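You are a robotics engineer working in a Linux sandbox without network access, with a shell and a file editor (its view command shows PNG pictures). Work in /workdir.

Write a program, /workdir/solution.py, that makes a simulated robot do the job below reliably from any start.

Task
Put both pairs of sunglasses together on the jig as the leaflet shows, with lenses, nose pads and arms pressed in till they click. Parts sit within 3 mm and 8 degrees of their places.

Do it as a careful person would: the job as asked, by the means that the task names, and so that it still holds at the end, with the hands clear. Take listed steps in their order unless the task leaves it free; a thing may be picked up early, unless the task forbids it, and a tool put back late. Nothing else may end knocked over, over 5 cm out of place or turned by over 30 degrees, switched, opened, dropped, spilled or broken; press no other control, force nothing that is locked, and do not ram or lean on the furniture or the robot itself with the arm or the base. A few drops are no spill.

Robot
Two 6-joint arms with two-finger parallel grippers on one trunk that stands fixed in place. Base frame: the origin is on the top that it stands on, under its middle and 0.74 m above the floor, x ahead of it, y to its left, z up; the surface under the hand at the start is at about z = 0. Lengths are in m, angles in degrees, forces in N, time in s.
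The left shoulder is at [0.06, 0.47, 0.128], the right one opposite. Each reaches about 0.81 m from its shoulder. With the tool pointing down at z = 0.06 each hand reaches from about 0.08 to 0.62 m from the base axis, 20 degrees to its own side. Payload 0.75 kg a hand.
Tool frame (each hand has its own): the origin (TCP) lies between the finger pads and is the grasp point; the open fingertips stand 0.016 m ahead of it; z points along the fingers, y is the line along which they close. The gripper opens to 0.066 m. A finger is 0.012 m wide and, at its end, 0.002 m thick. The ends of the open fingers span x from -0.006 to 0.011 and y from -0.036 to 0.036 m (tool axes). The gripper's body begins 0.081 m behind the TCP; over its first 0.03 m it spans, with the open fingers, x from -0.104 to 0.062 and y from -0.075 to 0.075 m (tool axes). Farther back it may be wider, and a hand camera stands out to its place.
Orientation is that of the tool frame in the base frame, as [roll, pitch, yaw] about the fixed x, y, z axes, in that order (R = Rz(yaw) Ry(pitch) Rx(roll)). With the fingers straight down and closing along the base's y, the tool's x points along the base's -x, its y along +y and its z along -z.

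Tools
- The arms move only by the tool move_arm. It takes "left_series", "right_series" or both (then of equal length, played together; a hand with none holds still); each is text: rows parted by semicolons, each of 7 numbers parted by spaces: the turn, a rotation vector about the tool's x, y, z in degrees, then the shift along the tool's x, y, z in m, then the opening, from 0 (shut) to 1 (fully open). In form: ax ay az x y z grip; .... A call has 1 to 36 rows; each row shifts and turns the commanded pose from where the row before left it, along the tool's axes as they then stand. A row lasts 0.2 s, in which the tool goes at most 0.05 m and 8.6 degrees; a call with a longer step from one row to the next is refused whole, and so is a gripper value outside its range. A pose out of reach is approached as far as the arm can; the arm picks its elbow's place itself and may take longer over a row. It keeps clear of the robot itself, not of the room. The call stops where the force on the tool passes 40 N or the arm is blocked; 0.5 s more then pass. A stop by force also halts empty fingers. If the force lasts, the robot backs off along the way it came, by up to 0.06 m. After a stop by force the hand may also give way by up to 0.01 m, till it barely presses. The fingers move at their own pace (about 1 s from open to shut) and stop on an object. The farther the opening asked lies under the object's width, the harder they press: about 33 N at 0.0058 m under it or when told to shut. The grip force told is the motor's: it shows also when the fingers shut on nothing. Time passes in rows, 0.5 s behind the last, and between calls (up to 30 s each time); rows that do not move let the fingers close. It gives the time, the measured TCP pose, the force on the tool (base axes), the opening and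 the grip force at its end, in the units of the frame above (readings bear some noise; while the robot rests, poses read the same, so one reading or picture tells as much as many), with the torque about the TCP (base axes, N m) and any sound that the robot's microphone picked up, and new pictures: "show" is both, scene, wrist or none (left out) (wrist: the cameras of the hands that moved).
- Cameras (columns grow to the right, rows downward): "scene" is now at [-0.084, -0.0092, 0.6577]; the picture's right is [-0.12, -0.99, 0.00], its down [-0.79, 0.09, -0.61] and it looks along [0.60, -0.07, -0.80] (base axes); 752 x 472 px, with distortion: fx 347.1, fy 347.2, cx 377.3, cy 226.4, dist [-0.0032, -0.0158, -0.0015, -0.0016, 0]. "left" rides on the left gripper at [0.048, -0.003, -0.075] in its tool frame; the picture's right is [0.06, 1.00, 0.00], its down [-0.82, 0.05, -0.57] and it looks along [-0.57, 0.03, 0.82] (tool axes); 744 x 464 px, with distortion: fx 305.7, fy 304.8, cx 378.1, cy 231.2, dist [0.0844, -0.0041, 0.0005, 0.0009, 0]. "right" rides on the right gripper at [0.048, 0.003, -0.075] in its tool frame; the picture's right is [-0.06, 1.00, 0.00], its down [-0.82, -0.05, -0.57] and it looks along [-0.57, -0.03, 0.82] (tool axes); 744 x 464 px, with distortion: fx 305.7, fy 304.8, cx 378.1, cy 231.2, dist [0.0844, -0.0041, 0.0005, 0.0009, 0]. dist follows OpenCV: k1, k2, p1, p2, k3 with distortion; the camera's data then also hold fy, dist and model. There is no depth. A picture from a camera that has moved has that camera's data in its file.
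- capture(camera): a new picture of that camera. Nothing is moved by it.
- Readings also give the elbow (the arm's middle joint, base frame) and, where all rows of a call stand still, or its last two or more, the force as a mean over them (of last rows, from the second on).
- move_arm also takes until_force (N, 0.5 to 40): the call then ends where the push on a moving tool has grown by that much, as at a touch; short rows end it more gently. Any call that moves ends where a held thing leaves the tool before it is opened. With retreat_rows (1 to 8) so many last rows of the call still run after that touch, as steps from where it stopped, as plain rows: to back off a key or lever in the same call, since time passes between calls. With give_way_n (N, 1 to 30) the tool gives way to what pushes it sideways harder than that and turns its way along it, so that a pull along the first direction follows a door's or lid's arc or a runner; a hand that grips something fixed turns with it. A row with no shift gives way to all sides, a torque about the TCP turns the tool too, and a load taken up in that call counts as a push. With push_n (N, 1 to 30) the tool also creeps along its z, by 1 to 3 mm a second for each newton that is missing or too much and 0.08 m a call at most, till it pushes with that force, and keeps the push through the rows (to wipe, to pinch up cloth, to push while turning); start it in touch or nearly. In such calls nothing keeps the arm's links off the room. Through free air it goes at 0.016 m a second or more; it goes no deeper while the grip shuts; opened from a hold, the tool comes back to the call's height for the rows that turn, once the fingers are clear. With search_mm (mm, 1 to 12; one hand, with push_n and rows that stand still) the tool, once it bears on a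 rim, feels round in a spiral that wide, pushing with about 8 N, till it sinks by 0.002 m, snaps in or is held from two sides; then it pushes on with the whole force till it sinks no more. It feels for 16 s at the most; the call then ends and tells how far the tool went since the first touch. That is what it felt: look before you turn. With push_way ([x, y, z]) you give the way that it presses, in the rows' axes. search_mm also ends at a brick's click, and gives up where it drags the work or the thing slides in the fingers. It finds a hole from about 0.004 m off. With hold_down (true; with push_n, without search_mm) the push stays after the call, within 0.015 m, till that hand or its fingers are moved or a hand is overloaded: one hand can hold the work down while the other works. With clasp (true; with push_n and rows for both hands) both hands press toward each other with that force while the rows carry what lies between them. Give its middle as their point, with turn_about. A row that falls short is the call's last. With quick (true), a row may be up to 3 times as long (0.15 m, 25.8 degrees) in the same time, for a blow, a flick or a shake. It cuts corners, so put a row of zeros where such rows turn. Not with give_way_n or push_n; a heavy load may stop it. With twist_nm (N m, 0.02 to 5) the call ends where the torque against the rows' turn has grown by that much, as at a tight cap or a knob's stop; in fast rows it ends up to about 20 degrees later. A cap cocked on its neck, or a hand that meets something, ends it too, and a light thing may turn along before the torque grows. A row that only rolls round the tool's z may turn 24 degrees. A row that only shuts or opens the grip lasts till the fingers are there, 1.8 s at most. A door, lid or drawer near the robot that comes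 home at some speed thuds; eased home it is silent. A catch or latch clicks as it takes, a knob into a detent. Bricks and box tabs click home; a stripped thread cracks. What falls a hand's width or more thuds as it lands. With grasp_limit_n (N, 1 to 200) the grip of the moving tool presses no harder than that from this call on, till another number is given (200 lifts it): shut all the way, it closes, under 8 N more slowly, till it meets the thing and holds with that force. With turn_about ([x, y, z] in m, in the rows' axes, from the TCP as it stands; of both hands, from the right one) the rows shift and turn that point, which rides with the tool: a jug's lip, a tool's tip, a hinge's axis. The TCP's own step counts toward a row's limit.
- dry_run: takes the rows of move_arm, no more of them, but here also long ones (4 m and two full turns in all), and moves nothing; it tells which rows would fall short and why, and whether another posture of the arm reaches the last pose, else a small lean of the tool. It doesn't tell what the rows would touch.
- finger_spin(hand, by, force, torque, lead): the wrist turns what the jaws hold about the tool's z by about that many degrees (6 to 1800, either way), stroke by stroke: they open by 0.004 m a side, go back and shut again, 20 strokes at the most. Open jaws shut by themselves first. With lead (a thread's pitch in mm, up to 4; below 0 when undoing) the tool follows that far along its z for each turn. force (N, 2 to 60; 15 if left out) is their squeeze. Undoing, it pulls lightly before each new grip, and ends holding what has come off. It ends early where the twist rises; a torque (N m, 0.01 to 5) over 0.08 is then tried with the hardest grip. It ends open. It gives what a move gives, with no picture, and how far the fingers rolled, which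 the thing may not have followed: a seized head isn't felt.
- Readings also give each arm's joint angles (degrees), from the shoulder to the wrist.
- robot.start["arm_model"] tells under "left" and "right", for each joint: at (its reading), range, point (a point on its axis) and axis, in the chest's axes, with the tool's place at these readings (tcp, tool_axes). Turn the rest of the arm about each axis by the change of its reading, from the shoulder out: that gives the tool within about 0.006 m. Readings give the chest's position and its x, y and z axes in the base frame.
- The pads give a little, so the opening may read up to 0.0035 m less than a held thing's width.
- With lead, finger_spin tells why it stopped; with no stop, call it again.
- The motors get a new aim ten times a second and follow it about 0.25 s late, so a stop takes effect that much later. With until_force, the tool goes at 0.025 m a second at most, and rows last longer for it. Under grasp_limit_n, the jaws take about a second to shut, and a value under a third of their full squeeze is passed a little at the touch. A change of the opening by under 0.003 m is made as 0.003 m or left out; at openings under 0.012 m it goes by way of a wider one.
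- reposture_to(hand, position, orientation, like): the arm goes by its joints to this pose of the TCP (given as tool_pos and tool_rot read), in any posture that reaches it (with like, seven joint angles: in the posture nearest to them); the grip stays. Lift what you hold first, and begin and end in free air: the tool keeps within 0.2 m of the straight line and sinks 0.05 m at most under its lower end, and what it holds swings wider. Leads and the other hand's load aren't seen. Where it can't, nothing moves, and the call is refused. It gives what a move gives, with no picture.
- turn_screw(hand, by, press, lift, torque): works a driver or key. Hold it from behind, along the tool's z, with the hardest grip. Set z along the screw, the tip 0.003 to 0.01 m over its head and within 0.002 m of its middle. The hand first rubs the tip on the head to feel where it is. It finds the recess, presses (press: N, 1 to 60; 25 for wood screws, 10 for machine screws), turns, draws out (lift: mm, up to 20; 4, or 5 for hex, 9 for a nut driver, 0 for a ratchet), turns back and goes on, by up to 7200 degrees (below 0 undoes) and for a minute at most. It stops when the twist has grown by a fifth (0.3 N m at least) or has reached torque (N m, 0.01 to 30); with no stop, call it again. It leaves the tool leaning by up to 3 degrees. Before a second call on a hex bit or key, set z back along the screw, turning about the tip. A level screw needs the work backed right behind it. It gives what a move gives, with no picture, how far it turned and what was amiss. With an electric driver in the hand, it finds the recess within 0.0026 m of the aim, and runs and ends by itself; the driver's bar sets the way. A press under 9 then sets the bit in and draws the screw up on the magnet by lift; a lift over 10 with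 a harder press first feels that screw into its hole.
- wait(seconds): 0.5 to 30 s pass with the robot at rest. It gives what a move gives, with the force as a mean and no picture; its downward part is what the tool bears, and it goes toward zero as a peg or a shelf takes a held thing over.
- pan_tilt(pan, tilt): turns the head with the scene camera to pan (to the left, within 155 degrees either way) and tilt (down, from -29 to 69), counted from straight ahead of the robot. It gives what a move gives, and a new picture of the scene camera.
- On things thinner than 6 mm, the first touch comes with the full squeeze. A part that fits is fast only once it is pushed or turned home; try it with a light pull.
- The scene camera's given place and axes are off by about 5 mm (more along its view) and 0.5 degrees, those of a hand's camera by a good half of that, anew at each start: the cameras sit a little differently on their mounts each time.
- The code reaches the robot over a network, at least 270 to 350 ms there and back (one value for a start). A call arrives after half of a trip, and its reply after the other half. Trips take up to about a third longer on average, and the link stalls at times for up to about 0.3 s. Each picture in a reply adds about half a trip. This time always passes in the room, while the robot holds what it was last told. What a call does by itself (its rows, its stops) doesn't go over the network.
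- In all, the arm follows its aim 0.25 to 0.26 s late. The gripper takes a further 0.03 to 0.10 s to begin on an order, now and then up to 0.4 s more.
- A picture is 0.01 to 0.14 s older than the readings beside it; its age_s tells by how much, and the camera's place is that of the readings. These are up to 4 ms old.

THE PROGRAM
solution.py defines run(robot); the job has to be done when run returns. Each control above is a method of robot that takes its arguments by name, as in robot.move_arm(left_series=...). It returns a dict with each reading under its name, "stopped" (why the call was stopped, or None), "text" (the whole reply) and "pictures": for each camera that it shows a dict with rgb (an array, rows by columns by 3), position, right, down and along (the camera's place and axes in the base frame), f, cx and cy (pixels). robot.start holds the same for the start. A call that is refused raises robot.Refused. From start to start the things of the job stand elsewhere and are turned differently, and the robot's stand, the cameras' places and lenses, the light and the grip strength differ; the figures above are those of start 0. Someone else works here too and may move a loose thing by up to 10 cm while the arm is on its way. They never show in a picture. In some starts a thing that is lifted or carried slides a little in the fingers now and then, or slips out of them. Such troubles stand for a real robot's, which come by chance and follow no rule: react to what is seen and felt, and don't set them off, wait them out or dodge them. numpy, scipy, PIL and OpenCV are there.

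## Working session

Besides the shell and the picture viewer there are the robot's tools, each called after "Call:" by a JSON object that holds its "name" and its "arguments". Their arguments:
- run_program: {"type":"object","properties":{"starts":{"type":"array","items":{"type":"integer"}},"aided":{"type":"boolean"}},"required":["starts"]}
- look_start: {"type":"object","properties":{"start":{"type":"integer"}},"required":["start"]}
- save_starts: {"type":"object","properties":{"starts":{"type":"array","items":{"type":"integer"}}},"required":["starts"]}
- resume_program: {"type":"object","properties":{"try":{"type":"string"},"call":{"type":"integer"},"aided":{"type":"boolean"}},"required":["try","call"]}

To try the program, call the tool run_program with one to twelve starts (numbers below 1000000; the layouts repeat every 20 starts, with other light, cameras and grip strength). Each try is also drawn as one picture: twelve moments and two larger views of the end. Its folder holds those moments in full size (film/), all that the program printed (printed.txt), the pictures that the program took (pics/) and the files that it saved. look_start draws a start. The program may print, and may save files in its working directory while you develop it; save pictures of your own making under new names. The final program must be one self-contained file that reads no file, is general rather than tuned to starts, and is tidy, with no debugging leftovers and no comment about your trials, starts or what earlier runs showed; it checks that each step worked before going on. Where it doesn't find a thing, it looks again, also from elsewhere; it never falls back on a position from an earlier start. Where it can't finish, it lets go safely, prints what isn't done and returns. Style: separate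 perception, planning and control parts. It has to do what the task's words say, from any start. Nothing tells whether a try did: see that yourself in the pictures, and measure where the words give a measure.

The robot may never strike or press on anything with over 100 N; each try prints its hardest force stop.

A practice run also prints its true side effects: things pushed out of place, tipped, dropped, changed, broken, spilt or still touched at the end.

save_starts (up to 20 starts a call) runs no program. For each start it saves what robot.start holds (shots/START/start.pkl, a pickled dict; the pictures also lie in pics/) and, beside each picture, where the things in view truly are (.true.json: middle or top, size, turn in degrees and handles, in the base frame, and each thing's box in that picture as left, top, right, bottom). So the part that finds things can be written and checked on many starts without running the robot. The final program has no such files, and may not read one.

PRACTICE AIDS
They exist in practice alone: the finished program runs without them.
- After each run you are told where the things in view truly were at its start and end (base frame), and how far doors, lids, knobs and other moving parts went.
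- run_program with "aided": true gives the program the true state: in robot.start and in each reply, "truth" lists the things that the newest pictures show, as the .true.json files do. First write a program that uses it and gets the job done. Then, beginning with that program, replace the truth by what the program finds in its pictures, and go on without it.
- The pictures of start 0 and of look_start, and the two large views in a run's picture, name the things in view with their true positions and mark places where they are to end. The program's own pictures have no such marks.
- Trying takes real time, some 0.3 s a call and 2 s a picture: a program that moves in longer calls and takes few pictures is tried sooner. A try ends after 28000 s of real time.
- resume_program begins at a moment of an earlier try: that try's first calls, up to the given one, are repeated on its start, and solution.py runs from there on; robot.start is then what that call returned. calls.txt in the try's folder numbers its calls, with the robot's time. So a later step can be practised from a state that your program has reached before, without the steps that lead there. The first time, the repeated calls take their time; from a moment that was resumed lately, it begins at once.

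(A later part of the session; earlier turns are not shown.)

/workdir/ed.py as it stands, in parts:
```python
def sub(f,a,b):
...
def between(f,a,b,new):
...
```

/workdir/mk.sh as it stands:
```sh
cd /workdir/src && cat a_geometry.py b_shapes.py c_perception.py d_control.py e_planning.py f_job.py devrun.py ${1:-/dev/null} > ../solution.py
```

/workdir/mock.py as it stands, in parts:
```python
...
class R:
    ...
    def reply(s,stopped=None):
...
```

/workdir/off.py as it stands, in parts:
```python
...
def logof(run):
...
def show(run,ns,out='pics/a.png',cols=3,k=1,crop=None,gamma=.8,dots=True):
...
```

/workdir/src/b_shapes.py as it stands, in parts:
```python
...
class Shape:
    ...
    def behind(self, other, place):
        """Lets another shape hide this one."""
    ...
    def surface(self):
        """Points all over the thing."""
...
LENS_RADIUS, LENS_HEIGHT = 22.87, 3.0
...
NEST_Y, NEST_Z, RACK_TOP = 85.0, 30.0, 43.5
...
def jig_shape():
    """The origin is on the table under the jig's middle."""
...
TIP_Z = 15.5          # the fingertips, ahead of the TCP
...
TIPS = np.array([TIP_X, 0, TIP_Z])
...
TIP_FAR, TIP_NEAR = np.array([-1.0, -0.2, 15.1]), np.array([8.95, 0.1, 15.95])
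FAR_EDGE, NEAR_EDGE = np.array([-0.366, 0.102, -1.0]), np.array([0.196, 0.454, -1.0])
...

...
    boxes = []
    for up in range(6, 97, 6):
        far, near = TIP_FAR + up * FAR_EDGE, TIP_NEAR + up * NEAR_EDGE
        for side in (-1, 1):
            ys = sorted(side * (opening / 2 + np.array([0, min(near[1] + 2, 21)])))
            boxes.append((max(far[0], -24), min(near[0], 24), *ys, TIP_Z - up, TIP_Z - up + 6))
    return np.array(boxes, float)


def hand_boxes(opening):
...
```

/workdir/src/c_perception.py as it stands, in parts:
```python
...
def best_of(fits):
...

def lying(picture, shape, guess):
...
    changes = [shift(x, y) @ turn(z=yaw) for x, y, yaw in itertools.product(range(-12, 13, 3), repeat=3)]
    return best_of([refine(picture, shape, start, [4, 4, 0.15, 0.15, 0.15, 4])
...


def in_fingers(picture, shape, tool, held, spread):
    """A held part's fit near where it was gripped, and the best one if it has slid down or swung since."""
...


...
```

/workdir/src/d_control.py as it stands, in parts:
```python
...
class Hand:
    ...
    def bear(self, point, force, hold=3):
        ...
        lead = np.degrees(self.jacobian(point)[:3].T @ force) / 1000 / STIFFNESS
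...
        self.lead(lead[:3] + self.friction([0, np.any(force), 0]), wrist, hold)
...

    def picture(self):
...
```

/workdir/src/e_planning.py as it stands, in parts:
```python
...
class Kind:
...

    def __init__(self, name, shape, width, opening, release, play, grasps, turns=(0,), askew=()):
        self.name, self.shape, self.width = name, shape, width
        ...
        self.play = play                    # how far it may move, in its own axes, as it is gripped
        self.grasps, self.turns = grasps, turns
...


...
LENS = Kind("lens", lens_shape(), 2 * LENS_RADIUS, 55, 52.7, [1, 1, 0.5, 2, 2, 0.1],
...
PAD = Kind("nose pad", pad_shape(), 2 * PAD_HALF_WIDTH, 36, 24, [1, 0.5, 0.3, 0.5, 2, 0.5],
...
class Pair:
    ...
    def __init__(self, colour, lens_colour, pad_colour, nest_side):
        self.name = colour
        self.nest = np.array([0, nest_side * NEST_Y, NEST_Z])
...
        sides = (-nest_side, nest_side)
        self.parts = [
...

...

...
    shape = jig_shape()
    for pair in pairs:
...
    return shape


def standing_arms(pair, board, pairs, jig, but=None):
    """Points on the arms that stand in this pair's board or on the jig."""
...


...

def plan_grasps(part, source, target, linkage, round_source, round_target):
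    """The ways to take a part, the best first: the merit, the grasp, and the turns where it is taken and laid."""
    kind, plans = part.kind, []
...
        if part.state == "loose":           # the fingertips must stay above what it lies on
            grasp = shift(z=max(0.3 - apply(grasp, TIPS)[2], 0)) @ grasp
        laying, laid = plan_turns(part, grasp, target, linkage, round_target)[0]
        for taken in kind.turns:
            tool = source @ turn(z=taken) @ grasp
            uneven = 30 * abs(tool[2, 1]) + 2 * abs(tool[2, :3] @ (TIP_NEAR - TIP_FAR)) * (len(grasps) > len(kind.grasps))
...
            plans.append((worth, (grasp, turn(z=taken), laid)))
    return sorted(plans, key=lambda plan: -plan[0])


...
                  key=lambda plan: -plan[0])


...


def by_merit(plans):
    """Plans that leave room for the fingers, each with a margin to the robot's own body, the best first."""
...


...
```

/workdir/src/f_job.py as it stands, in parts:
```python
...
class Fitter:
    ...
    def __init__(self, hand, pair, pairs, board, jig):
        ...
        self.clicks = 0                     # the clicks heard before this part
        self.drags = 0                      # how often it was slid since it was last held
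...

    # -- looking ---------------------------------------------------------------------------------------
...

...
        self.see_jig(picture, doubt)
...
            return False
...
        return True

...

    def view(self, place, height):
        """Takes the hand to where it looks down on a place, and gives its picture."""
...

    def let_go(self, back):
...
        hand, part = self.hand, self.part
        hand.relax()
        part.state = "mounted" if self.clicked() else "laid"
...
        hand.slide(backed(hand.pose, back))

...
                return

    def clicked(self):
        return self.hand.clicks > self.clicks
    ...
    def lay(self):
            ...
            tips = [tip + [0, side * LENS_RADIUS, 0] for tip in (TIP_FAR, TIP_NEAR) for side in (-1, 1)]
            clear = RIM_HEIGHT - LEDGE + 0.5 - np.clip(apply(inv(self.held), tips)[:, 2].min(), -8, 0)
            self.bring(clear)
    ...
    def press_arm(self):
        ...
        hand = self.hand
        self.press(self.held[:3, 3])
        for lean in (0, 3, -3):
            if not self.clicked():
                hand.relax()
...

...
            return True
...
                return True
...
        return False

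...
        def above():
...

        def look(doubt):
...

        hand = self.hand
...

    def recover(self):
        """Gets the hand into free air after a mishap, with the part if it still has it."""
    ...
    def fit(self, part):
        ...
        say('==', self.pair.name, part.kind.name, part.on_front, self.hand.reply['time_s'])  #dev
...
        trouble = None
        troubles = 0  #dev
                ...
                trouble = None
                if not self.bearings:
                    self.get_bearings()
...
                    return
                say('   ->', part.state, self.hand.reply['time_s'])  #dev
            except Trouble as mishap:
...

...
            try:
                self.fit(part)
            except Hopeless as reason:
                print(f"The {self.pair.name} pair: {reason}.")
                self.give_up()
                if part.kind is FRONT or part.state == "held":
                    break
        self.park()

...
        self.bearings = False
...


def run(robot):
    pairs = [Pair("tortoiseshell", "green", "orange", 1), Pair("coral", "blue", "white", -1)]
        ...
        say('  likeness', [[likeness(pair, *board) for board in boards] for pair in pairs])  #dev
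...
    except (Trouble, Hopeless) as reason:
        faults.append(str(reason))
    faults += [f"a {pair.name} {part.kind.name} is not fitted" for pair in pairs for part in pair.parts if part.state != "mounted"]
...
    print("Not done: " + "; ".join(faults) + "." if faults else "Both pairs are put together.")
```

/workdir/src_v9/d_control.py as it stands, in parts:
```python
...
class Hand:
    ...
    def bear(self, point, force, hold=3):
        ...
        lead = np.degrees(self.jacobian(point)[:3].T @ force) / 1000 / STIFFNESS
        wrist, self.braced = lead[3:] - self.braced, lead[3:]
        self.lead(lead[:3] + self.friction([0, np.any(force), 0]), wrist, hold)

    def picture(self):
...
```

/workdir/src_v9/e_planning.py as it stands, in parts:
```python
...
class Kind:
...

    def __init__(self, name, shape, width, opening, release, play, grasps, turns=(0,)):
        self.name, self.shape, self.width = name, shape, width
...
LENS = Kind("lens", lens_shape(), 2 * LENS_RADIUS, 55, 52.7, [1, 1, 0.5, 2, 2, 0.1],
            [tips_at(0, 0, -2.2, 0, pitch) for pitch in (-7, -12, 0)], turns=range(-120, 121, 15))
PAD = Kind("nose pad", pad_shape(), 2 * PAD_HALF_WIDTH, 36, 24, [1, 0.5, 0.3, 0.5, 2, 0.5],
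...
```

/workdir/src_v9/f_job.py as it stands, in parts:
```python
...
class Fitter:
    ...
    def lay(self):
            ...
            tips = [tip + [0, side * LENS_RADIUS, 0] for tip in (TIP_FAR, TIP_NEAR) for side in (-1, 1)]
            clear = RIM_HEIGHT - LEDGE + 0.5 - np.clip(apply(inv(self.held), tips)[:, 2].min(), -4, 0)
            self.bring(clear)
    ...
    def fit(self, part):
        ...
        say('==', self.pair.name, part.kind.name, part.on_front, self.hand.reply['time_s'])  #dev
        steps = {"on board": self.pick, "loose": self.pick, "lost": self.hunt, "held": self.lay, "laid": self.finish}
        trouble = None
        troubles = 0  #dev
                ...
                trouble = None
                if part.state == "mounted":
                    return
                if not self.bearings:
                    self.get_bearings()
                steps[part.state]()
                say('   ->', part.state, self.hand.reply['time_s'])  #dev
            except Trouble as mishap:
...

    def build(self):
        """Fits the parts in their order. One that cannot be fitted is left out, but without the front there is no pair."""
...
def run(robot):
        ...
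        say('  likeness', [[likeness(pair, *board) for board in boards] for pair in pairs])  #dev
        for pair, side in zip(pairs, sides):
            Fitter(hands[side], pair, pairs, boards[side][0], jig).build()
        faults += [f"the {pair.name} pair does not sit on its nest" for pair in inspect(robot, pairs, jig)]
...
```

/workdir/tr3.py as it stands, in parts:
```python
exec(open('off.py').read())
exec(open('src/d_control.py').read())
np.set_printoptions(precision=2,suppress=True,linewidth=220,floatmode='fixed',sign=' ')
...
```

```bash
cd /workdir; cat > e50.py <<'E'
from ed import *
# control
sub('d_control.py','''        wrist, self.braced = lead[3:] - self.braced, lead[3:]
        self.lead(lead[:3] + self.friction([0, np.any(force), 0]), wrist, hold)
''','''        wrist, self.braced, rest = lead[3:] - self.braced, lead[3:], self.rest.copy()
        self.lead(lead[:3] + self.friction([0, np.any(force), 0]), wrist, hold)
        self.rest = rest                # a push would pass for a change in it
''')
# shapes
between('b_shapes.py','def hand_boxes(opening):',None,'''def finger_boxes(opening):
    """Boxes that cover the fingers, as rows of lowest and highest x, y and z in the tool frame."""
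    boxes = []
    for up in range(6, 97, 6):
        far, near = TIP_FAR + up * FAR_EDGE, TIP_NEAR + up * NEAR_EDGE
        for side in (-1, 1):
            ys = sorted(side * (opening / 2 + np.array([0, min(near[1] + 2, 21)])))
            boxes.append((max(far[0], -24), min(near[0], 24), *ys, TIP_Z - up, TIP_Z - up + 6))
    return np.array(boxes, float)


def hand_boxes(opening):
    """Boxes that cover the whole hand."""
    return np.vstack([(-25, 25, -75, 75, -125, -81), (-104, -55, -25, 25, -140, -96), (-60, -25, -20, 20, -140, -110),
                      (25, 62, -13, 13, -88, -60), (-30, 30, -30, 30, -220, -110), finger_boxes(opening)])


''')
# perception
sub('c_perception.py','''def in_fingers(picture''','''def lying(picture, shape, guess):
    """The pose of a thing that lies level as in the guess, but may have been pushed aside."""
    changes = [shift(x, y) @ turn(z=yaw) for x, y, yaw in itertools.product(range(-12, 13, 3), repeat=3)]
    return best_of([refine(picture, shape, start, [4, 4, 0.15, 0.15, 0.15, 4])
                    for start in [guess] + search(picture, shape, guess, changes, 2)])


def in_fingers(picture''')
# planning
sub('e_planning.py','''play, grasps, turns=(0,)):''','''play, grasps, turns=(0,), askew=()):''')
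sub('e_planning.py','''        self.grasps, self.turns = grasps, turns
''','''        self.grasps, self.turns = grasps, turns
        self.askew = list(askew)            # more grasps, for when it lies askew
''')
sub('e_planning.py','''            [tips_at(0, 0, -2.2, 0, pitch) for pitch in (-7, -12, 0)], turns=range(-120, 121, 15))''',
'''            [tips_at(0, 0, -5, 0, pitch) for pitch in (-7, -12, 0)], turns=range(-120, 121, 15),
            askew=[tips_at(0, 0, 0, 0, pitch) for pitch in (10, -22, 20, -32, 30)])''')
between('e_planning.py','def plan_grasps(','def by_merit(','''def plan_grasps(part, source, target, linkage, round_source, round_target):
    """The ways to take a part, the best first: the merit, the grasp, and the turns where it is taken and laid."""
    kind, plans = part.kind, []
    grasps = kind.grasps + kind.askew * (part.state == "loose")
    for rank, grasp in enumerate(grasps):
        if part.state == "loose":           # the fingertips must stay above what it lies on
            grasp = shift(z=max(0.3 - apply(grasp, TIPS)[2], 0)) @ grasp
        laying, laid = plan_turns(part, grasp, target, linkage, round_target)[0]
        for taken in kind.turns:
            tool = source @ turn(z=taken) @ grasp
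            uneven = 30 * abs(tool[2, 1]) + 2 * abs(tool[2, :3] @ (TIP_NEAR - TIP_FAR)) * (grasps != kind.grasps)
            taking = merit(tool, kind.opening, linkage, round_source) - abs(taken + inward(part)) / 30 - uneven
            worth = min(taking, laying) + 0.2 * max(taking, laying) - 5 * rank / len(grasps)
            plans.append((worth, (grasp, turn(z=taken), laid)))
    return sorted(plans, key=lambda plan: -plan[0])


def plan_touches(spot, linkage, obstacles):
    """The poses in which the shut fingers can come down on a spot, the best first: each with its merit."""
    tools = [tips_at(0, 0, 0, yaw, pitch) for pitch in (0, 15, 30, 40) for yaw in range(-30, 31, 15)]
    return sorted(((merit(spot @ tool, 0, linkage, obstacles) - rank / 10, tool) for rank, tool in enumerate(tools)),
                  key=lambda plan: -plan[0])


def plan_release(tool, obstacles):
    """The opening that leaves the most room both round a standing arm and beside the fingers, as they draw back."""
    def spare(opening):
        return min((opening - ARM.width) / 2, *(room(backed(tool, way), finger_boxes(opening), obstacles) for way in range(0, 81, 20)))
    return max(range(ARM.release, 45, 4), key=spare)


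''')
sub('e_planning.py','''* (grasps != kind.grasps)''','''* (len(grasps) > len(kind.grasps))''')
sub('e_planning.py','''        self.nest = np.array([0, nest_side * NEST_Y, NEST_Z])
''','''        self.nest = np.array([0, nest_side * NEST_Y, NEST_Z])
        self.seated = False                 # whether the last look showed the front in its nest
''')
sub('e_planning.py','''def standing_arms(''','''def bare_jig(pairs):
    shape = jig_shape()
    for pair in pairs:
        shape.behind(pair.glasses(), pair.nest)
    return shape


def standing_arms(''')
# job
sub('f_job.py','''    def view(self, place, height):''','''    def see_seat(self, picture, doubt):
        """Measures the jig and the glasses on it apart, and tells whether both showed."""
        self.see_jig(picture, doubt)
        jig = locate(picture, bare_jig(self.pairs), self.jig, 6, 1)
        front = lying(picture, self.pair.glasses(), jig.pose @ shift(*self.pair.nest))
        note('bare', picture, bare_jig(self.pairs), jig, self.jig, self.hand)  #dev
        note('seat', picture, self.pair.glasses(), front, jig.pose @ shift(*self.pair.nest), self.hand)  #dev
        if min(jig.share, front.share) < GOOD:
            return False
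        self.jig, self.front = jig.pose, inv(jig.pose) @ front.pose
        return True

    def way_home(self, lens):
        """The level way from a mounted lens to its place over the nest."""
        return self.jig[:3, :2] @ (self.pair.nest + lens.on_front - apply(self.front, lens.on_front))[:2]

    def view(self, place, height):''')
between('f_job.py','    def let_go(self, back):','    def clicked(self):','''    def let_go(self, back):
        """Opens the fingers and draws them back so far."""
        hand, part = self.hand, self.part
        hand.relax()
        part.state = "mounted" if self.clicked() else "laid"
        hand.set_grip(plan_release(hand.pose, self.obstacles(part)) if part.kind is ARM else part.kind.release)
        hand.slide(backed(hand.pose, back))

    def leave_arm(self):
        """Lets go of the arm, and draws the fingers back with looks till it is no longer between them."""
        self.let_go(20)
        for back in (45, 70, 95, 120):
            self.see_target(4)
            self.hand.slide(backed(self.over(0), back))
            if room(self.hand.pose, hand_boxes(0), apply(self.place(), ARM.shape.points)) > 12:
                return

''')
sub('f_job.py','''                self.press(self.held[:3, 3])
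        self.let_go(50)
''','''                self.press(self.held[:3, 3])
        self.leave_arm()
''')
sub('f_job.py','''tips)[:, 2].min(), -4, 0)''','''tips)[:, 2].min(), -8, 0)''')
sub('f_job.py','''    def recover(self):''','''    def check_seat(self):
        """Tells whether the front still sits in its nest, once both lenses are in. If not, slides it back."""
        pair, lenses = self.pair, [part for part in self.pair.those("mounted") if part.kind is LENS]
        if len(lenses) < 2:
            return True
        for look in (self.picture, lambda: self.view(self.jig @ shift(*pair.nest), 120)):
            seen = self.see_seat(look(), 10)
            lens = max(lenses, key=lambda lens: np.linalg.norm(self.way_home(lens)))
            pair.seated = seen and np.linalg.norm(self.way_home(lens)) < 1.8
            say('   seat', seen, '%.1f' % np.linalg.norm(self.way_home(lens)))  #dev
            if pair.seated:
                return True
        if not seen or self.shoves >= 6:
            raise Hopeless("the front does not sit in its nest")
        self.shoves += 1
        say('reseat')  #dev
        self.shove(lens, self.way_home)
        return False

    def shove(self, lens, way):
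        """Slides the glasses toward their nest, with the fingertips on a lens."""
        def above():
            return self.whereabouts(lens) @ shift(z=LENS_HEIGHT + 12)

        def look(doubt):
            self.see_seat(self.picture(), doubt)
            return above() @ tool

        hand = self.hand
        for tool, margin in by_merit(plan_touches(above(), hand.linkage, self.obstacles())):
            if hand.reaches(above() @ tool, VIEW, margin):
                hand.grip = 0
                self.approach(above() @ tool, look, (VIEW, 25))
                return self.drag(apply(self.whereabouts(lens), LENS_HEIGHT * UP), way(lens))
        raise Hopeless("the front cannot be reached")

    def recover(self):''')
sub('f_job.py','''        self.drags = 0                      # how often it was slid since it was last held
''','''        self.drags = 0                      # how often it was slid since it was last held
        self.shoves = 0                     # how often the glasses were slid back to their nest
''')
sub('f_job.py','''        steps = {"on board": self.pick, "loose": self.pick, "lost": self.hunt, "held": self.lay, "laid": self.finish}
''','''        steps = {"on board": self.pick, "loose": self.pick, "lost": self.hunt, "held": self.lay, "laid": self.finish,
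                 "mounted": self.check_seat}
''')
sub('f_job.py','''                if part.state == "mounted":
                    return
                if not self.bearings:
                    self.get_bearings()
                steps[part.state]()
''','''                if not self.bearings:
                    self.get_bearings()
                if steps[part.state]():
                    return
''')
between('f_job.py','    def build(self):','def run(robot):','''    def build(self, parts):
        """Fits these parts in their order. One that cannot be fitted is left out, but without the front there is no pair."""
        for part in parts:
            try:
                self.fit(part)
            except Hopeless as reason:
                print(f"The {self.pair.name} pair: {reason}.")
                self.give_up()
                if part.kind is FRONT or part.state == "held":
                    break
        self.park()

    def inspect(self):
        """A last look at this pair, in case the work on the other one has shifted it."""
        self.bearings = False
        self.build(self.pair.those("mounted")[-1:])


''')
between('f_job.py','        for pair, side in zip(pairs, sides):\n            Fitter','    except (Trouble, Hopeless) as reason:\n        faults','''        fitters = [Fitter(hands[side], pair, pairs, boards[side][0], jig) for pair, side in zip(pairs, sides)]
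        for fitter in fitters:
            fitter.build(fitter.pair.parts)
        fitters[0].inspect()
''')
sub('f_job.py','''    print("Not done: "''','''    faults += [f"the {pair.name} pair was not seen to sit in its nest" for pair in pairs if not pair.seated]
    print("Not done: "''')
E
PYTHONPATH=/workdir python e50.py && grep -n "return self\.\|return$" src/f_job.py
```

```text
177:            return self.board @ shift(*part.on_board)
178:        return self.jig @ self.front @ shift(*part.on_front) if part.state in ("laid", "mounted") else part.lies
182:        return self.jig @ self.front @ shift(*self.part.on_front)
234:        return self.jig[:3, :2] @ (self.pair.nest + lens.on_front - apply(self.front, lens.on_front))[:2]
239:        return self.picture()
300:        return self.place() @ shift(x, 0, height) @ self.laid @ inv(self.held)
317:            return self.over(clear)
338:                return
352:                return
357:                return
378:                return
381:        return self.hand.clicks > self.clicks
511:            return self.draw_out()
529:                return
615:            return self.whereabouts(lens) @ shift(z=LENS_HEIGHT + 12)
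626:                return self.drag(apply(self.whereabouts(lens), LENS_HEIGHT * UP), way(lens))
650:            return self.board @ shift(*part.on_board + clear * UP)
686:                    return
701:                return
706:                return self.travel(self.hand.parking)
```

```bash
cd /workdir; sh sec.sh 049 139 1090 | tail -32 | cut -c1-220; cat > t10.py <<'E'
from off import *
exec(open('/workdir/src/d_control.py').read());exec(open('/workdir/src/e_planning.py').read())
L=logof('049_start139');L=[e for e in L if e['n']<=109]
last=lambda name:[e for e in L if e['name']==name and e['side']=='right'][-1]['pose']
st=pickle.load(open('/workdir/shots/19/start.pkl','rb'));link=Linkage(st,'right')
pairs=[Pair("tortoiseshell","green","orange",1),Pair("coral","blue","white",-1)];parts=pairs[0].parts+pairs[1].parts
for p in parts[:8]: p.state='mounted'
part=parts[8];part.state='loose';pair=pairs[1];board,jig=last('board'),last('jig')
for where in [e['pose'] for e in L if e['name']=='loose'][-3:]:
    print(six(inv(board)@where),tilt(inv(board)@where))
    rt=standing_arms(pair,board,pairs,jig,part)
    things = np.vstack([apply(board, pair.board().surface()), apply(jig, loaded_jig(pairs).surface())])
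    near = things[np.linalg.norm(things - where[:3, 3], axis=1) < 110]
    rs = np.vstack([rt, near[apply(inv(where), near)[:, 2] > 2]])
    t=time.time();P=plan_grasps(part,where,jig@shift(*pair.nest+part.on_front),link,rs,rt);print(time.time()-t)
    for w,(g,tk,ld) in P[:5]: print('%.1f'%w,six(g),heading(tk),heading(ld),six(inv(board)@where@tk@g)[:3],(inv(board)@where@tk@g)[:3,2],room(where@tk@g,hand_boxes(55),rs))
E
python t10.py; python -c "
from off import *
show('049_start139',[106,109],'pics/a.png',2,1,dots=False)"
```

```text
== coral lens [  0.  -33.5   2.5] 1090.5
   margin 20 [  -1.85   -6.89   12.13 -136.54 -104.77  -14.35]
  101 board  0.99 243 [-0.79 -7.51 -2.57 -1.68  1.03 -0.67]
  101 part   1.00  80 [ 0.06  0.05 -0.06  0.    0.   -0.28]
   slide [-0.31 -0.87  1.54] [-0.2   0.02  0.42]
  102 board  0.92 172 [-0.68  1.66  0.93  0.32 -0.1   0.08]
  102 part   1.00  80 [ 0.03  0.05  0.08  0.01  0.04 -0.33]
   slide [ 0.17 -0.6  -0.48] [ 0.3   0.05 -0.1 ]
   settle 0 0s [-0.32  0.6 ] -0.48 [0.42 0.15 0.35] [-0.61 -0.15] low 2.5 elbow 126.9
   slide [ 0.26 -0.68 -0.19] [ 0.  -0.   0.2]
   settle 0 0s [0.18 0.98] 1.28 [0.42 0.15 0.55] [-0.65 -0.14] low 1.6 elbow 128.2
  103 board  0.94 156 [-0.3   0.68  0.06 -0.07 -0.09  0.11]
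  103 part   1.00  80 [ 0.04  0.03 -0.06  0.09  0.03 -0.1 ]
   settle 2 7s [-0.44 -0.3 ] 0.41 [ 0.31  0.35 -0.45] [-0.7  -0.13] low 0.7 elbow 128.3
   grip 44.2 [ 0.29  0.51 -0.39 -0.2  -0.35 -0.5 ] [-0.7   0.58 -0.12 -0.22 -0.    0.1 ]
   slide [-0.88  0.53  0.11] [-0.12  0.08  0.02]
  104 held   1.00  62 [-0.13 -0.    0.24 -0.25  0.28 -0.  ]
   slide [-0.15  1.3  -2.07] [ 0.04 -0.19  0.26]
   -> held 1125.8
!! 1133.3 stopped in row 26 (right hand): the held thing left the tool; the commanded pose is now the measured one ['heard: thud']
coral lens: stopped in row 26 (right hand): the held thing left the tool; the commanded pose is now the measured one
   slide [-0.29 -0.28  2.49] [-0.21  0.35  0.18]
  105 spot   0.81  86 [  26.02   10.81 -201.86    3.38   19.19  -44.59]
  106 board  0.80 258 [ 4.51  0.86  1.92  0.95 -1.31  0.07]
  106 loose  0.78  80 [-1.24  0.43  1.23 -0.6   1.79  2.98]
   -> loose 1148.7
   slide [ 0.68  0.55 -0.81] [-0.2  0.2  0. ]
[ 31.83  41.54  16.1    0.57  22.14 -21.95] 22.008730115590303
1.6257481575012207
-23.3 [ -1.54   0.    16.23   0.   160.     0.  ] 15.000000000000002 89.99999999999999 [36.35 40.38 31.73] [-0.03  0.04 -1.  ] 0.0
-23.4 [  1.25   0.    16.26   0.   170.     0.  ] 15.000000000000002 89.99999999999999 [38.93 40.07 30.71] [-0.2   0.06 -0.98] 0.0
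-24.0 [  1.25   0.    16.26   0.   170.     0.  ] 0.0 89.99999999999999 [38.84 39.76 30.71] [-0.21  0.02 -0.98] 0.0
-25.1 [ -1.54   0.    16.23   0.   160.     0.  ] 0.0 89.99999999999999 [36.45 40.77 31.72] [-0.05 -0.05 -1.  ] 0.0
-25.6 [  4.    0.   15.8   0.  180.    0. ] 15.000000000000002 89.99999999999999 [41.29 39.81 29.26] [-0.37  0.08 -0.93] 0.0
[13.79 -0.27 19.28 -0.52 -0.06  9.25] 0.5265797039598611
1.3346624374389648
-6.1 [ -4.29   0.    15.72   0.   150.     0.  ] -45.00000000000001 89.99999999999999 [10.28  2.37 34.97] [ 0.41 -0.3  -0.86] 8.490400284235543
-7.5 [ -4.29   0.    15.72   0.   150.     0.  ] 29.999999999999996 89.99999999999999 [10.44 -2.84 35.02] [ 0.39  0.31 -0.87] 10.201364876232049
-8.1 [ -4.29   0.    15.72   0.   150.     0.  ] -59.99999999999999 89.99999999999999 [11.05  3.19 34.97] [ 0.32 -0.4  -0.86] 6.470428737982932
-9.4 [   9.52    0.     13.17   -0.   -158.     -0.  ] 119.99999999999999 119.99999999999999 [ 7.74  7.22 32.37] [ 0.24 -0.3  -0.92] 5.9427329456432485
-10.6 [  11.61    0.     11.33   -0.   -148.     -0.  ] 119.99999999999999 -89.99999999999999 [ 6.42  8.82 30.51] [ 0.34 -0.42 -0.84] 8.48145467524084
[13.49  0.31 18.96 -0.1  -0.08  9.42] 0.12827645696568138
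1.3852529525756836
-6.8 [ -4.29   0.    15.72   0.   150.     0.  ] -45.00000000000001 89.99999999999999 [ 9.98  2.83 34.68] [ 0.41 -0.29 -0.86] 7.9018709619501895
-7.3 [ -4.29   0.    15.72   0.   150.     0.  ] 29.999999999999996 89.99999999999999 [10.16 -2.39 34.69] [ 0.39  0.32 -0.87] 10.271340990158548
-7.7 [ -4.29   0.    15.72   0.   150.     0.  ] -59.99999999999999 89.99999999999999 [10.75  3.65 34.68] [ 0.32 -0.39 -0.86] 6.822233239602869
-9.2 [   9.52    0.     13.17   -0.   -158.     -0.  ] 119.99999999999999 119.99999999999999 [ 7.43  7.68 32.12] [ 0.24 -0.29 -0.93] 6.137690168286351
-10.3 [  11.61    0.     11.33   -0.   -148.     -0.  ] 119.99999999999999 -89.99999999999999 [ 6.11  9.29 30.26] [ 0.34 -0.41 -0.85] 8.804250224385518
```

View /workdir/pics/a.png

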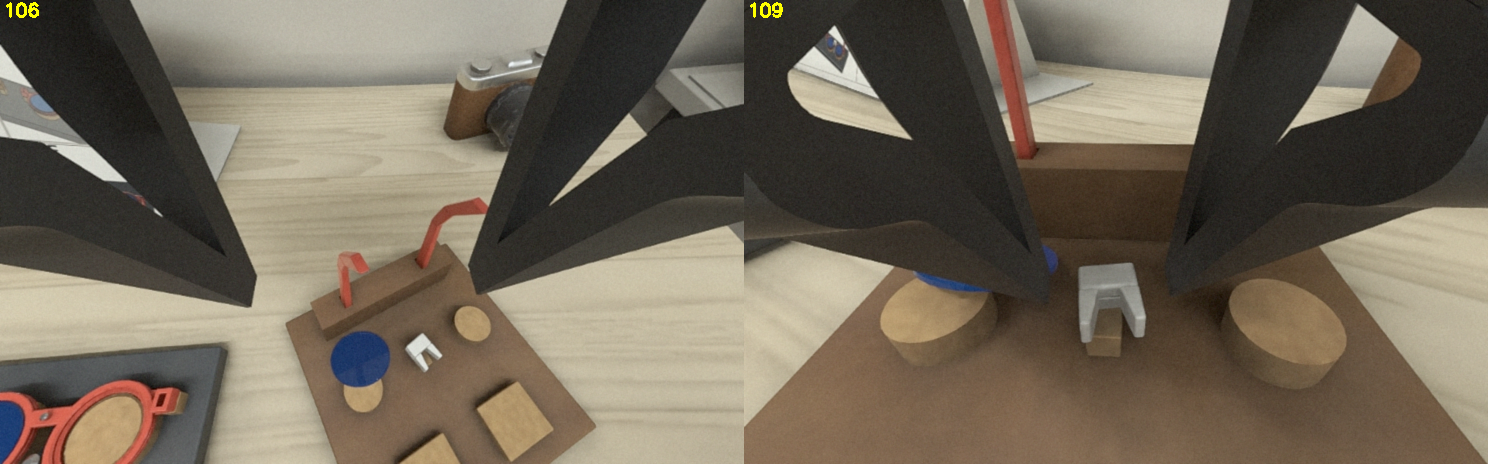

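```bash
cd /workdir; for d in runs/0[345]*; do if [ -f $d/dev.txt ] && grep -q "^!!.*left the tool" $d/dev.txt; then echo $d $(awk '/^==/{k=$3;t=$NF} /^!!.*left the tool/{printf "%s@%d(+%d) ",k,$2,$2-t}' $d/dev.txt); fi; done; ls -d runs/0[345]* | wc -l;  for d in runs/04[3-9]*; do echo $d $(grep -c SLID $d/dev.txt); done | awk '$2>0' | tr '\n' ' '
```

```text
runs/037_start109 arm@2553(+67)
runs/040_start102 front@855(+846)
runs/040_start104 front@788(+779)
runs/040_start108 front@66(+61)
runs/040_start109 arm@1031(+83)
runs/044_start108 lens@1053(+50)
runs/047_start113 lens@861(+53)
runs/048_start139 lens@154(+44) front@1092(+1083)
runs/049_start124 lens@915(+40)
runs/049_start139 lens@974(+43) lens@1133(+42)
82
runs/044_start102 5 runs/044_start103 2 runs/044_start104 2 runs/044_start108 1 runs/044_start109 1 runs/044_start111 3 runs/044_start114 1 runs/045_start103 1 runs/045_start104 3 runs/045_start108 3 runs/045_start109 6 runs/045_start111 1 runs/045_start112 1 runs/047_start104 1 runs/047_start108 2 runs/047_start109 4 runs/047_start113 3 runs/047_start114 2 runs/047_start118 2 runs/047_start119 4 runs/048_start100 3 runs/048_start101 1 runs/048_start116 4 runs/048_start123 6 runs/048_start128 5 runs/048_start129 3 runs/048_start134 3 runs/048_start139 6 runs/049_start105 3 runs/049_start110 1 runs/049_start124 3 runs/049_start126 3 runs/049_start128 4 runs/049_start131 3 runs/049_start132 2 runs/049_start139 3 
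```

```bash
cd /workdir; cat > t10.py <<'E'
from off import *
exec(open('/workdir/src/d_control.py').read());exec(open('/workdir/src/e_planning.py').read())
L=logof('049_start139');L=[e for e in L if e['n']<=109]
last=lambda name:[e for e in L if e['name']==name and e['side']=='right'][-1]['pose']
st=pickle.load(open('/workdir/shots/19/start.pkl','rb'));link=Linkage(st,'right')
pairs=[Pair("tortoiseshell","green","orange",1),Pair("coral","blue","white",-1)];parts=pairs[0].parts+pairs[1].parts
for p in parts[:8]: p.state='mounted'
part=parts[8];part.state='loose';pair=pairs[1];board,jig=last('board'),last('jig')
rt=standing_arms(pair,board,pairs,jig,part)
things = np.vstack([apply(board, pair.board().surface()), apply(jig, loaded_jig(pairs).surface())])
print(six(board),six(inv(board)@jig))
for x in (28,18,8,-10,-30):
  out=[]
  for y in (110,85,65,45,25,0,-25,-45):
    where=board@shift(x,y,21.6 if abs(y)<100 else 0)
    near = things[np.linalg.norm(things - where[:3, 3], axis=1) < 110]
    rs = np.vstack([rt, near[apply(inv(where), near)[:, 2] > 2]])
    P=plan_grasps(part,where,jig@shift(*pair.nest+part.on_front),link,rs,rt)
    w,(g,tk,ld)=P[0];out.append('%4.0f(%4.0f,%3.0f)'%(w,heading(tk),-np.degrees(np.arcsin(g[2,0]))*-1))
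  print(x,*out)
E
python t10.py
```

```text
[ 327.44 -376.48    1.69   -0.27   -1.52   24.97] [115.55 311.71  -0.01   0.82   0.99 -25.47]
28   11(  90,  7)    7( 105, 12)    1( 120, 22)  -12( -15,-10)  -18( -90,  7)   -5(   0,-20)  -17( -30,  7)  -14(  15,-10)
18   11(  90,  7)    9(  90, 12)    3( 120, 22)   -6( -45,-10)  -18(  45,-30)   -2(   0,-10)  -14( -45,-30)   -9(  45,-10)
8   11(  90,  7)   11(  90,  7)    3( 120, 22)   -1( 120, 12)   -4( 120, 22)   -0( -30,-30)    1(-120, 22)    5(-120, 12)
-10   13( -90, -0)   13( -90, -0)   11(  90,  7)   10( 120,  7)    7( 120, 12)    2(   0, -0)   13(-120, 12)   16(-120,  7)
-30   13( -90, -0)   15( -90, -0)   12( -75, -0)   11( 105,  7)   10( 120,  7)    6(   0,  7)   16(-120,  7)   17(-105,  7)
```

```bash
cd /workdir; cat > e51.py <<'E'
from ed import *
sub('e_planning.py','(10, -22, 20, -32, 30)','(10, -22, 20, -32, 31, 42)')
between('e_planning.py','def plan_grasps(','def plan_touches(','''def plan_grasps(part, source, target, linkage, round_source, round_target):
    """The ways to take a part, the best first: the merit, the grasp, and the turns where it is taken and laid."""
    kind, plans = part.kind, []
    askew = kind.askew if part.state == "loose" else []
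    free = kind.width / 2 * np.sin(np.radians(tilt(source)))        # the room under the middle of a part that leans
    for rank, grasp in enumerate(kind.grasps + askew):
        if part.state == "loose":           # the fingertips must stay above what it lies on
            grasp = shift(z=max(0.3 - apply(grasp, TIPS)[2], 0)) @ grasp
        laying, laid = plan_turns(part, grasp, target, linkage, round_target)[0]
        for taken in kind.turns:
            tool = source @ turn(z=taken) @ grasp
            dip = max(abs(tool[2, :3] @ (TIP_NEAR - TIP_FAR)) / 2 - free, 0) if askew else 0
            taking = merit(tool, kind.opening, linkage, round_source) - abs(taken + inward(part)) / 30
            taking -= 30 * abs(tool[2, 1]) + 4 * dip
            worth = min(taking, laying) + 0.2 * max(taking, laying) - 5 * rank / len(kind.grasps + askew)
            plans.append((worth, (grasp, turn(z=taken), laid)))
    return sorted(plans, key=lambda plan: -plan[0])


''')
E
PYTHONPATH=/workdir python e51.py; cat > t10.py <<'E'
from off import *
exec(open('/workdir/src/d_control.py').read());exec(open('/workdir/src/e_planning.py').read())
L=logof('049_start139');L=[e for e in L if e['n']<=107]
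last=lambda name:[e for e in L if e['name']==name and e['side']=='right'][-1]['pose']
st=pickle.load(open('/workdir/shots/19/start.pkl','rb'));link=Linkage(st,'right')
pairs=[Pair("tortoiseshell","green","orange",1),Pair("coral","blue","white",-1)];parts=pairs[0].parts+pairs[1].parts
for p in parts[:8]: p.state='mounted'
part=parts[8];part.state='loose';pair=pairs[1];board,jig=last('board'),last('jig')
rt=standing_arms(pair,board,pairs,jig,part)
things = np.vstack([apply(board, pair.board().surface()), apply(jig, loaded_jig(pairs).surface())])
def best(where):
    near = things[np.linalg.norm(things - where[:3, 3], axis=1) < 110]
    rs = np.vstack([rt, near[apply(inv(where), near)[:, 2] > 2]])
    P=plan_grasps(part,where,jig@shift(*pair.nest+part.on_front),link,rs,rt)
    w,(g,tk,ld)=P[0];return '%4.0f(%4.0f,%3.0f,%4.0f|%2.0f)'%(w,heading(tk),-np.degrees(np.arcsin(g[2,0])),heading(ld),room(where@tk@g,hand_boxes(55),rs))
print(best(last('loose')))
for r in (16,22,28):
  out=[]
  for a in (-90,-60,-30,0,30,60,90,135,180):
    # leaning on the pedestal at (8.1,50), low edge in direction a
    t=np.degrees(np.arctan2(11.9,r-13+21));w=board@shift(8.1,50)@turn(z=a)@shift(r,0,21.6-(r-13)*np.tan(np.radians(t)))@turn(y=t)@turn(z=-a)
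    out.append(best(w) if w is not None and (inv(board)@w)[0,3]<33 else ' '*24)
  print(r,*out)
E
python t10.py
```

```text
 -19(  15, -7, 120| 0)
16   -4( -75, 42,  90| 6)  -18( -60, -7, 120| 0)  -19( -30, 42,  90| 0)   -5( -30, 42,  90| 6)    1(  15, 42,  90|13)    1(  15, 42,  90|20)   13( -75, 20,  90|16)    9( -30,  0,  90|12)    6(   0, -7, 120| 6)
22   -2( -75, 42,  90| 6)  -18( -60, -7, 120| 0)  -19( -30, 42,  90| 0)   -5( -30, 31,  90| 7)    4(   0, 42,  90|14)    3( -15, 20,  90|15)   15( -75, 10,  90|18)   10( -15,  0,  90|16)    5(  15, -7, 120| 8)
28   -1( -75, 42,  90| 6)  -18( -60, -7, 120| 0)  -19( -30, 42,  90| 0)                             4(   0, 42,  90|16)    6( -30, 10,  90|21)   16( -90, 10,  90|15)    9(   0, -7, 120|20)    6(  15, -7, 120| 9)
```

```bash
cd /workdir; cat > src/exp.py <<'E'

_fin,_leave,_hover=Fitter.finish,Fitter.leave_arm,Fitter.hover
def _rng(s): return np.random.default_rng(int(abs(s.hand.robot.start['left_tool_pos'][0]*1e4)+s.hand.reply['time_s']))
def _way(s):
    r=_rng(s);a=r.uniform(0,6.28);return r.uniform(3,6)*np.array([np.cos(a),np.sin(a),0]),r.uniform(-3,3)
def hover(s,clear,across,x=0.0):
    _hover(s,clear,across,x)
    if s.part.kind is FRONT and s.pair.name=='tortoiseshell' and not hasattr(s,'did'):
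        w,yaw=_way(s);s.did=1;say('PERTURB',w,yaw)
        s.hand.settle(s.place()@shift(*w)@shift(z=clear+1)@turn(z=yaw)@inv(s.held),s.held[:3,3],0.7,(0,2))
def finish(s):
    if s.part.kind is FRONT and getattr(s,'did',0)==1:
        off=s.see_laid();say('PERTURBED',six(off));s.front=shift(*s.pair.nest)@shift(*off[:2,3])@turn(z=heading(off));s.part.state='mounted';s.did=2
    else: _fin(s)
def leave(s):
    if s.pair.name=='coral' and s.clicked():
        w,yaw=_way(s);say('PERTURB',w);h=s.hand;h.relax();p=h.pose
        h.slide(shift(z=5)@p,pace=2);h.slide(shift(*w)@shift(z=5)@p,pace=2);h.settle(shift(*w)@shift(z=4)@p,s.held[:3,3],0.7,(-1,1));h.sink(s.held[:3,3],apply(p,s.held[:3,3])[2]+2)
    _leave(s)
Fitter.finish,Fitter.leave_arm,Fitter.hover=finish,leave,hover
E
sh mk.sh; python mock.py 3 | tail -3; python mock.py 5 0.08 1 | tail -3; python mock.py 7 0.15 2 | tail -3;  sh mk.sh exp.py; python mock.py 3 | tail -3
```

```text
Both pairs are put together.
calls 430 time 831
The coral pair: the nose pad cannot be reached.
Not done: a coral nose pad is not fitted.
calls 476 time 903
The tortoiseshell pair: the front could not be fitted.
Not done: a tortoiseshell front is not fitted; a tortoiseshell lens is not fitted; a tortoiseshell lens is not fitted; a tortoiseshell nose pad is not fitted; a tortoiseshell arm is not fitted; a tortoiseshell arm is not fitted; the tortoiseshell pair was not seen to sit in its nest.
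calls 367 time 664
Both pairs are put together.
calls 442 time 857
```

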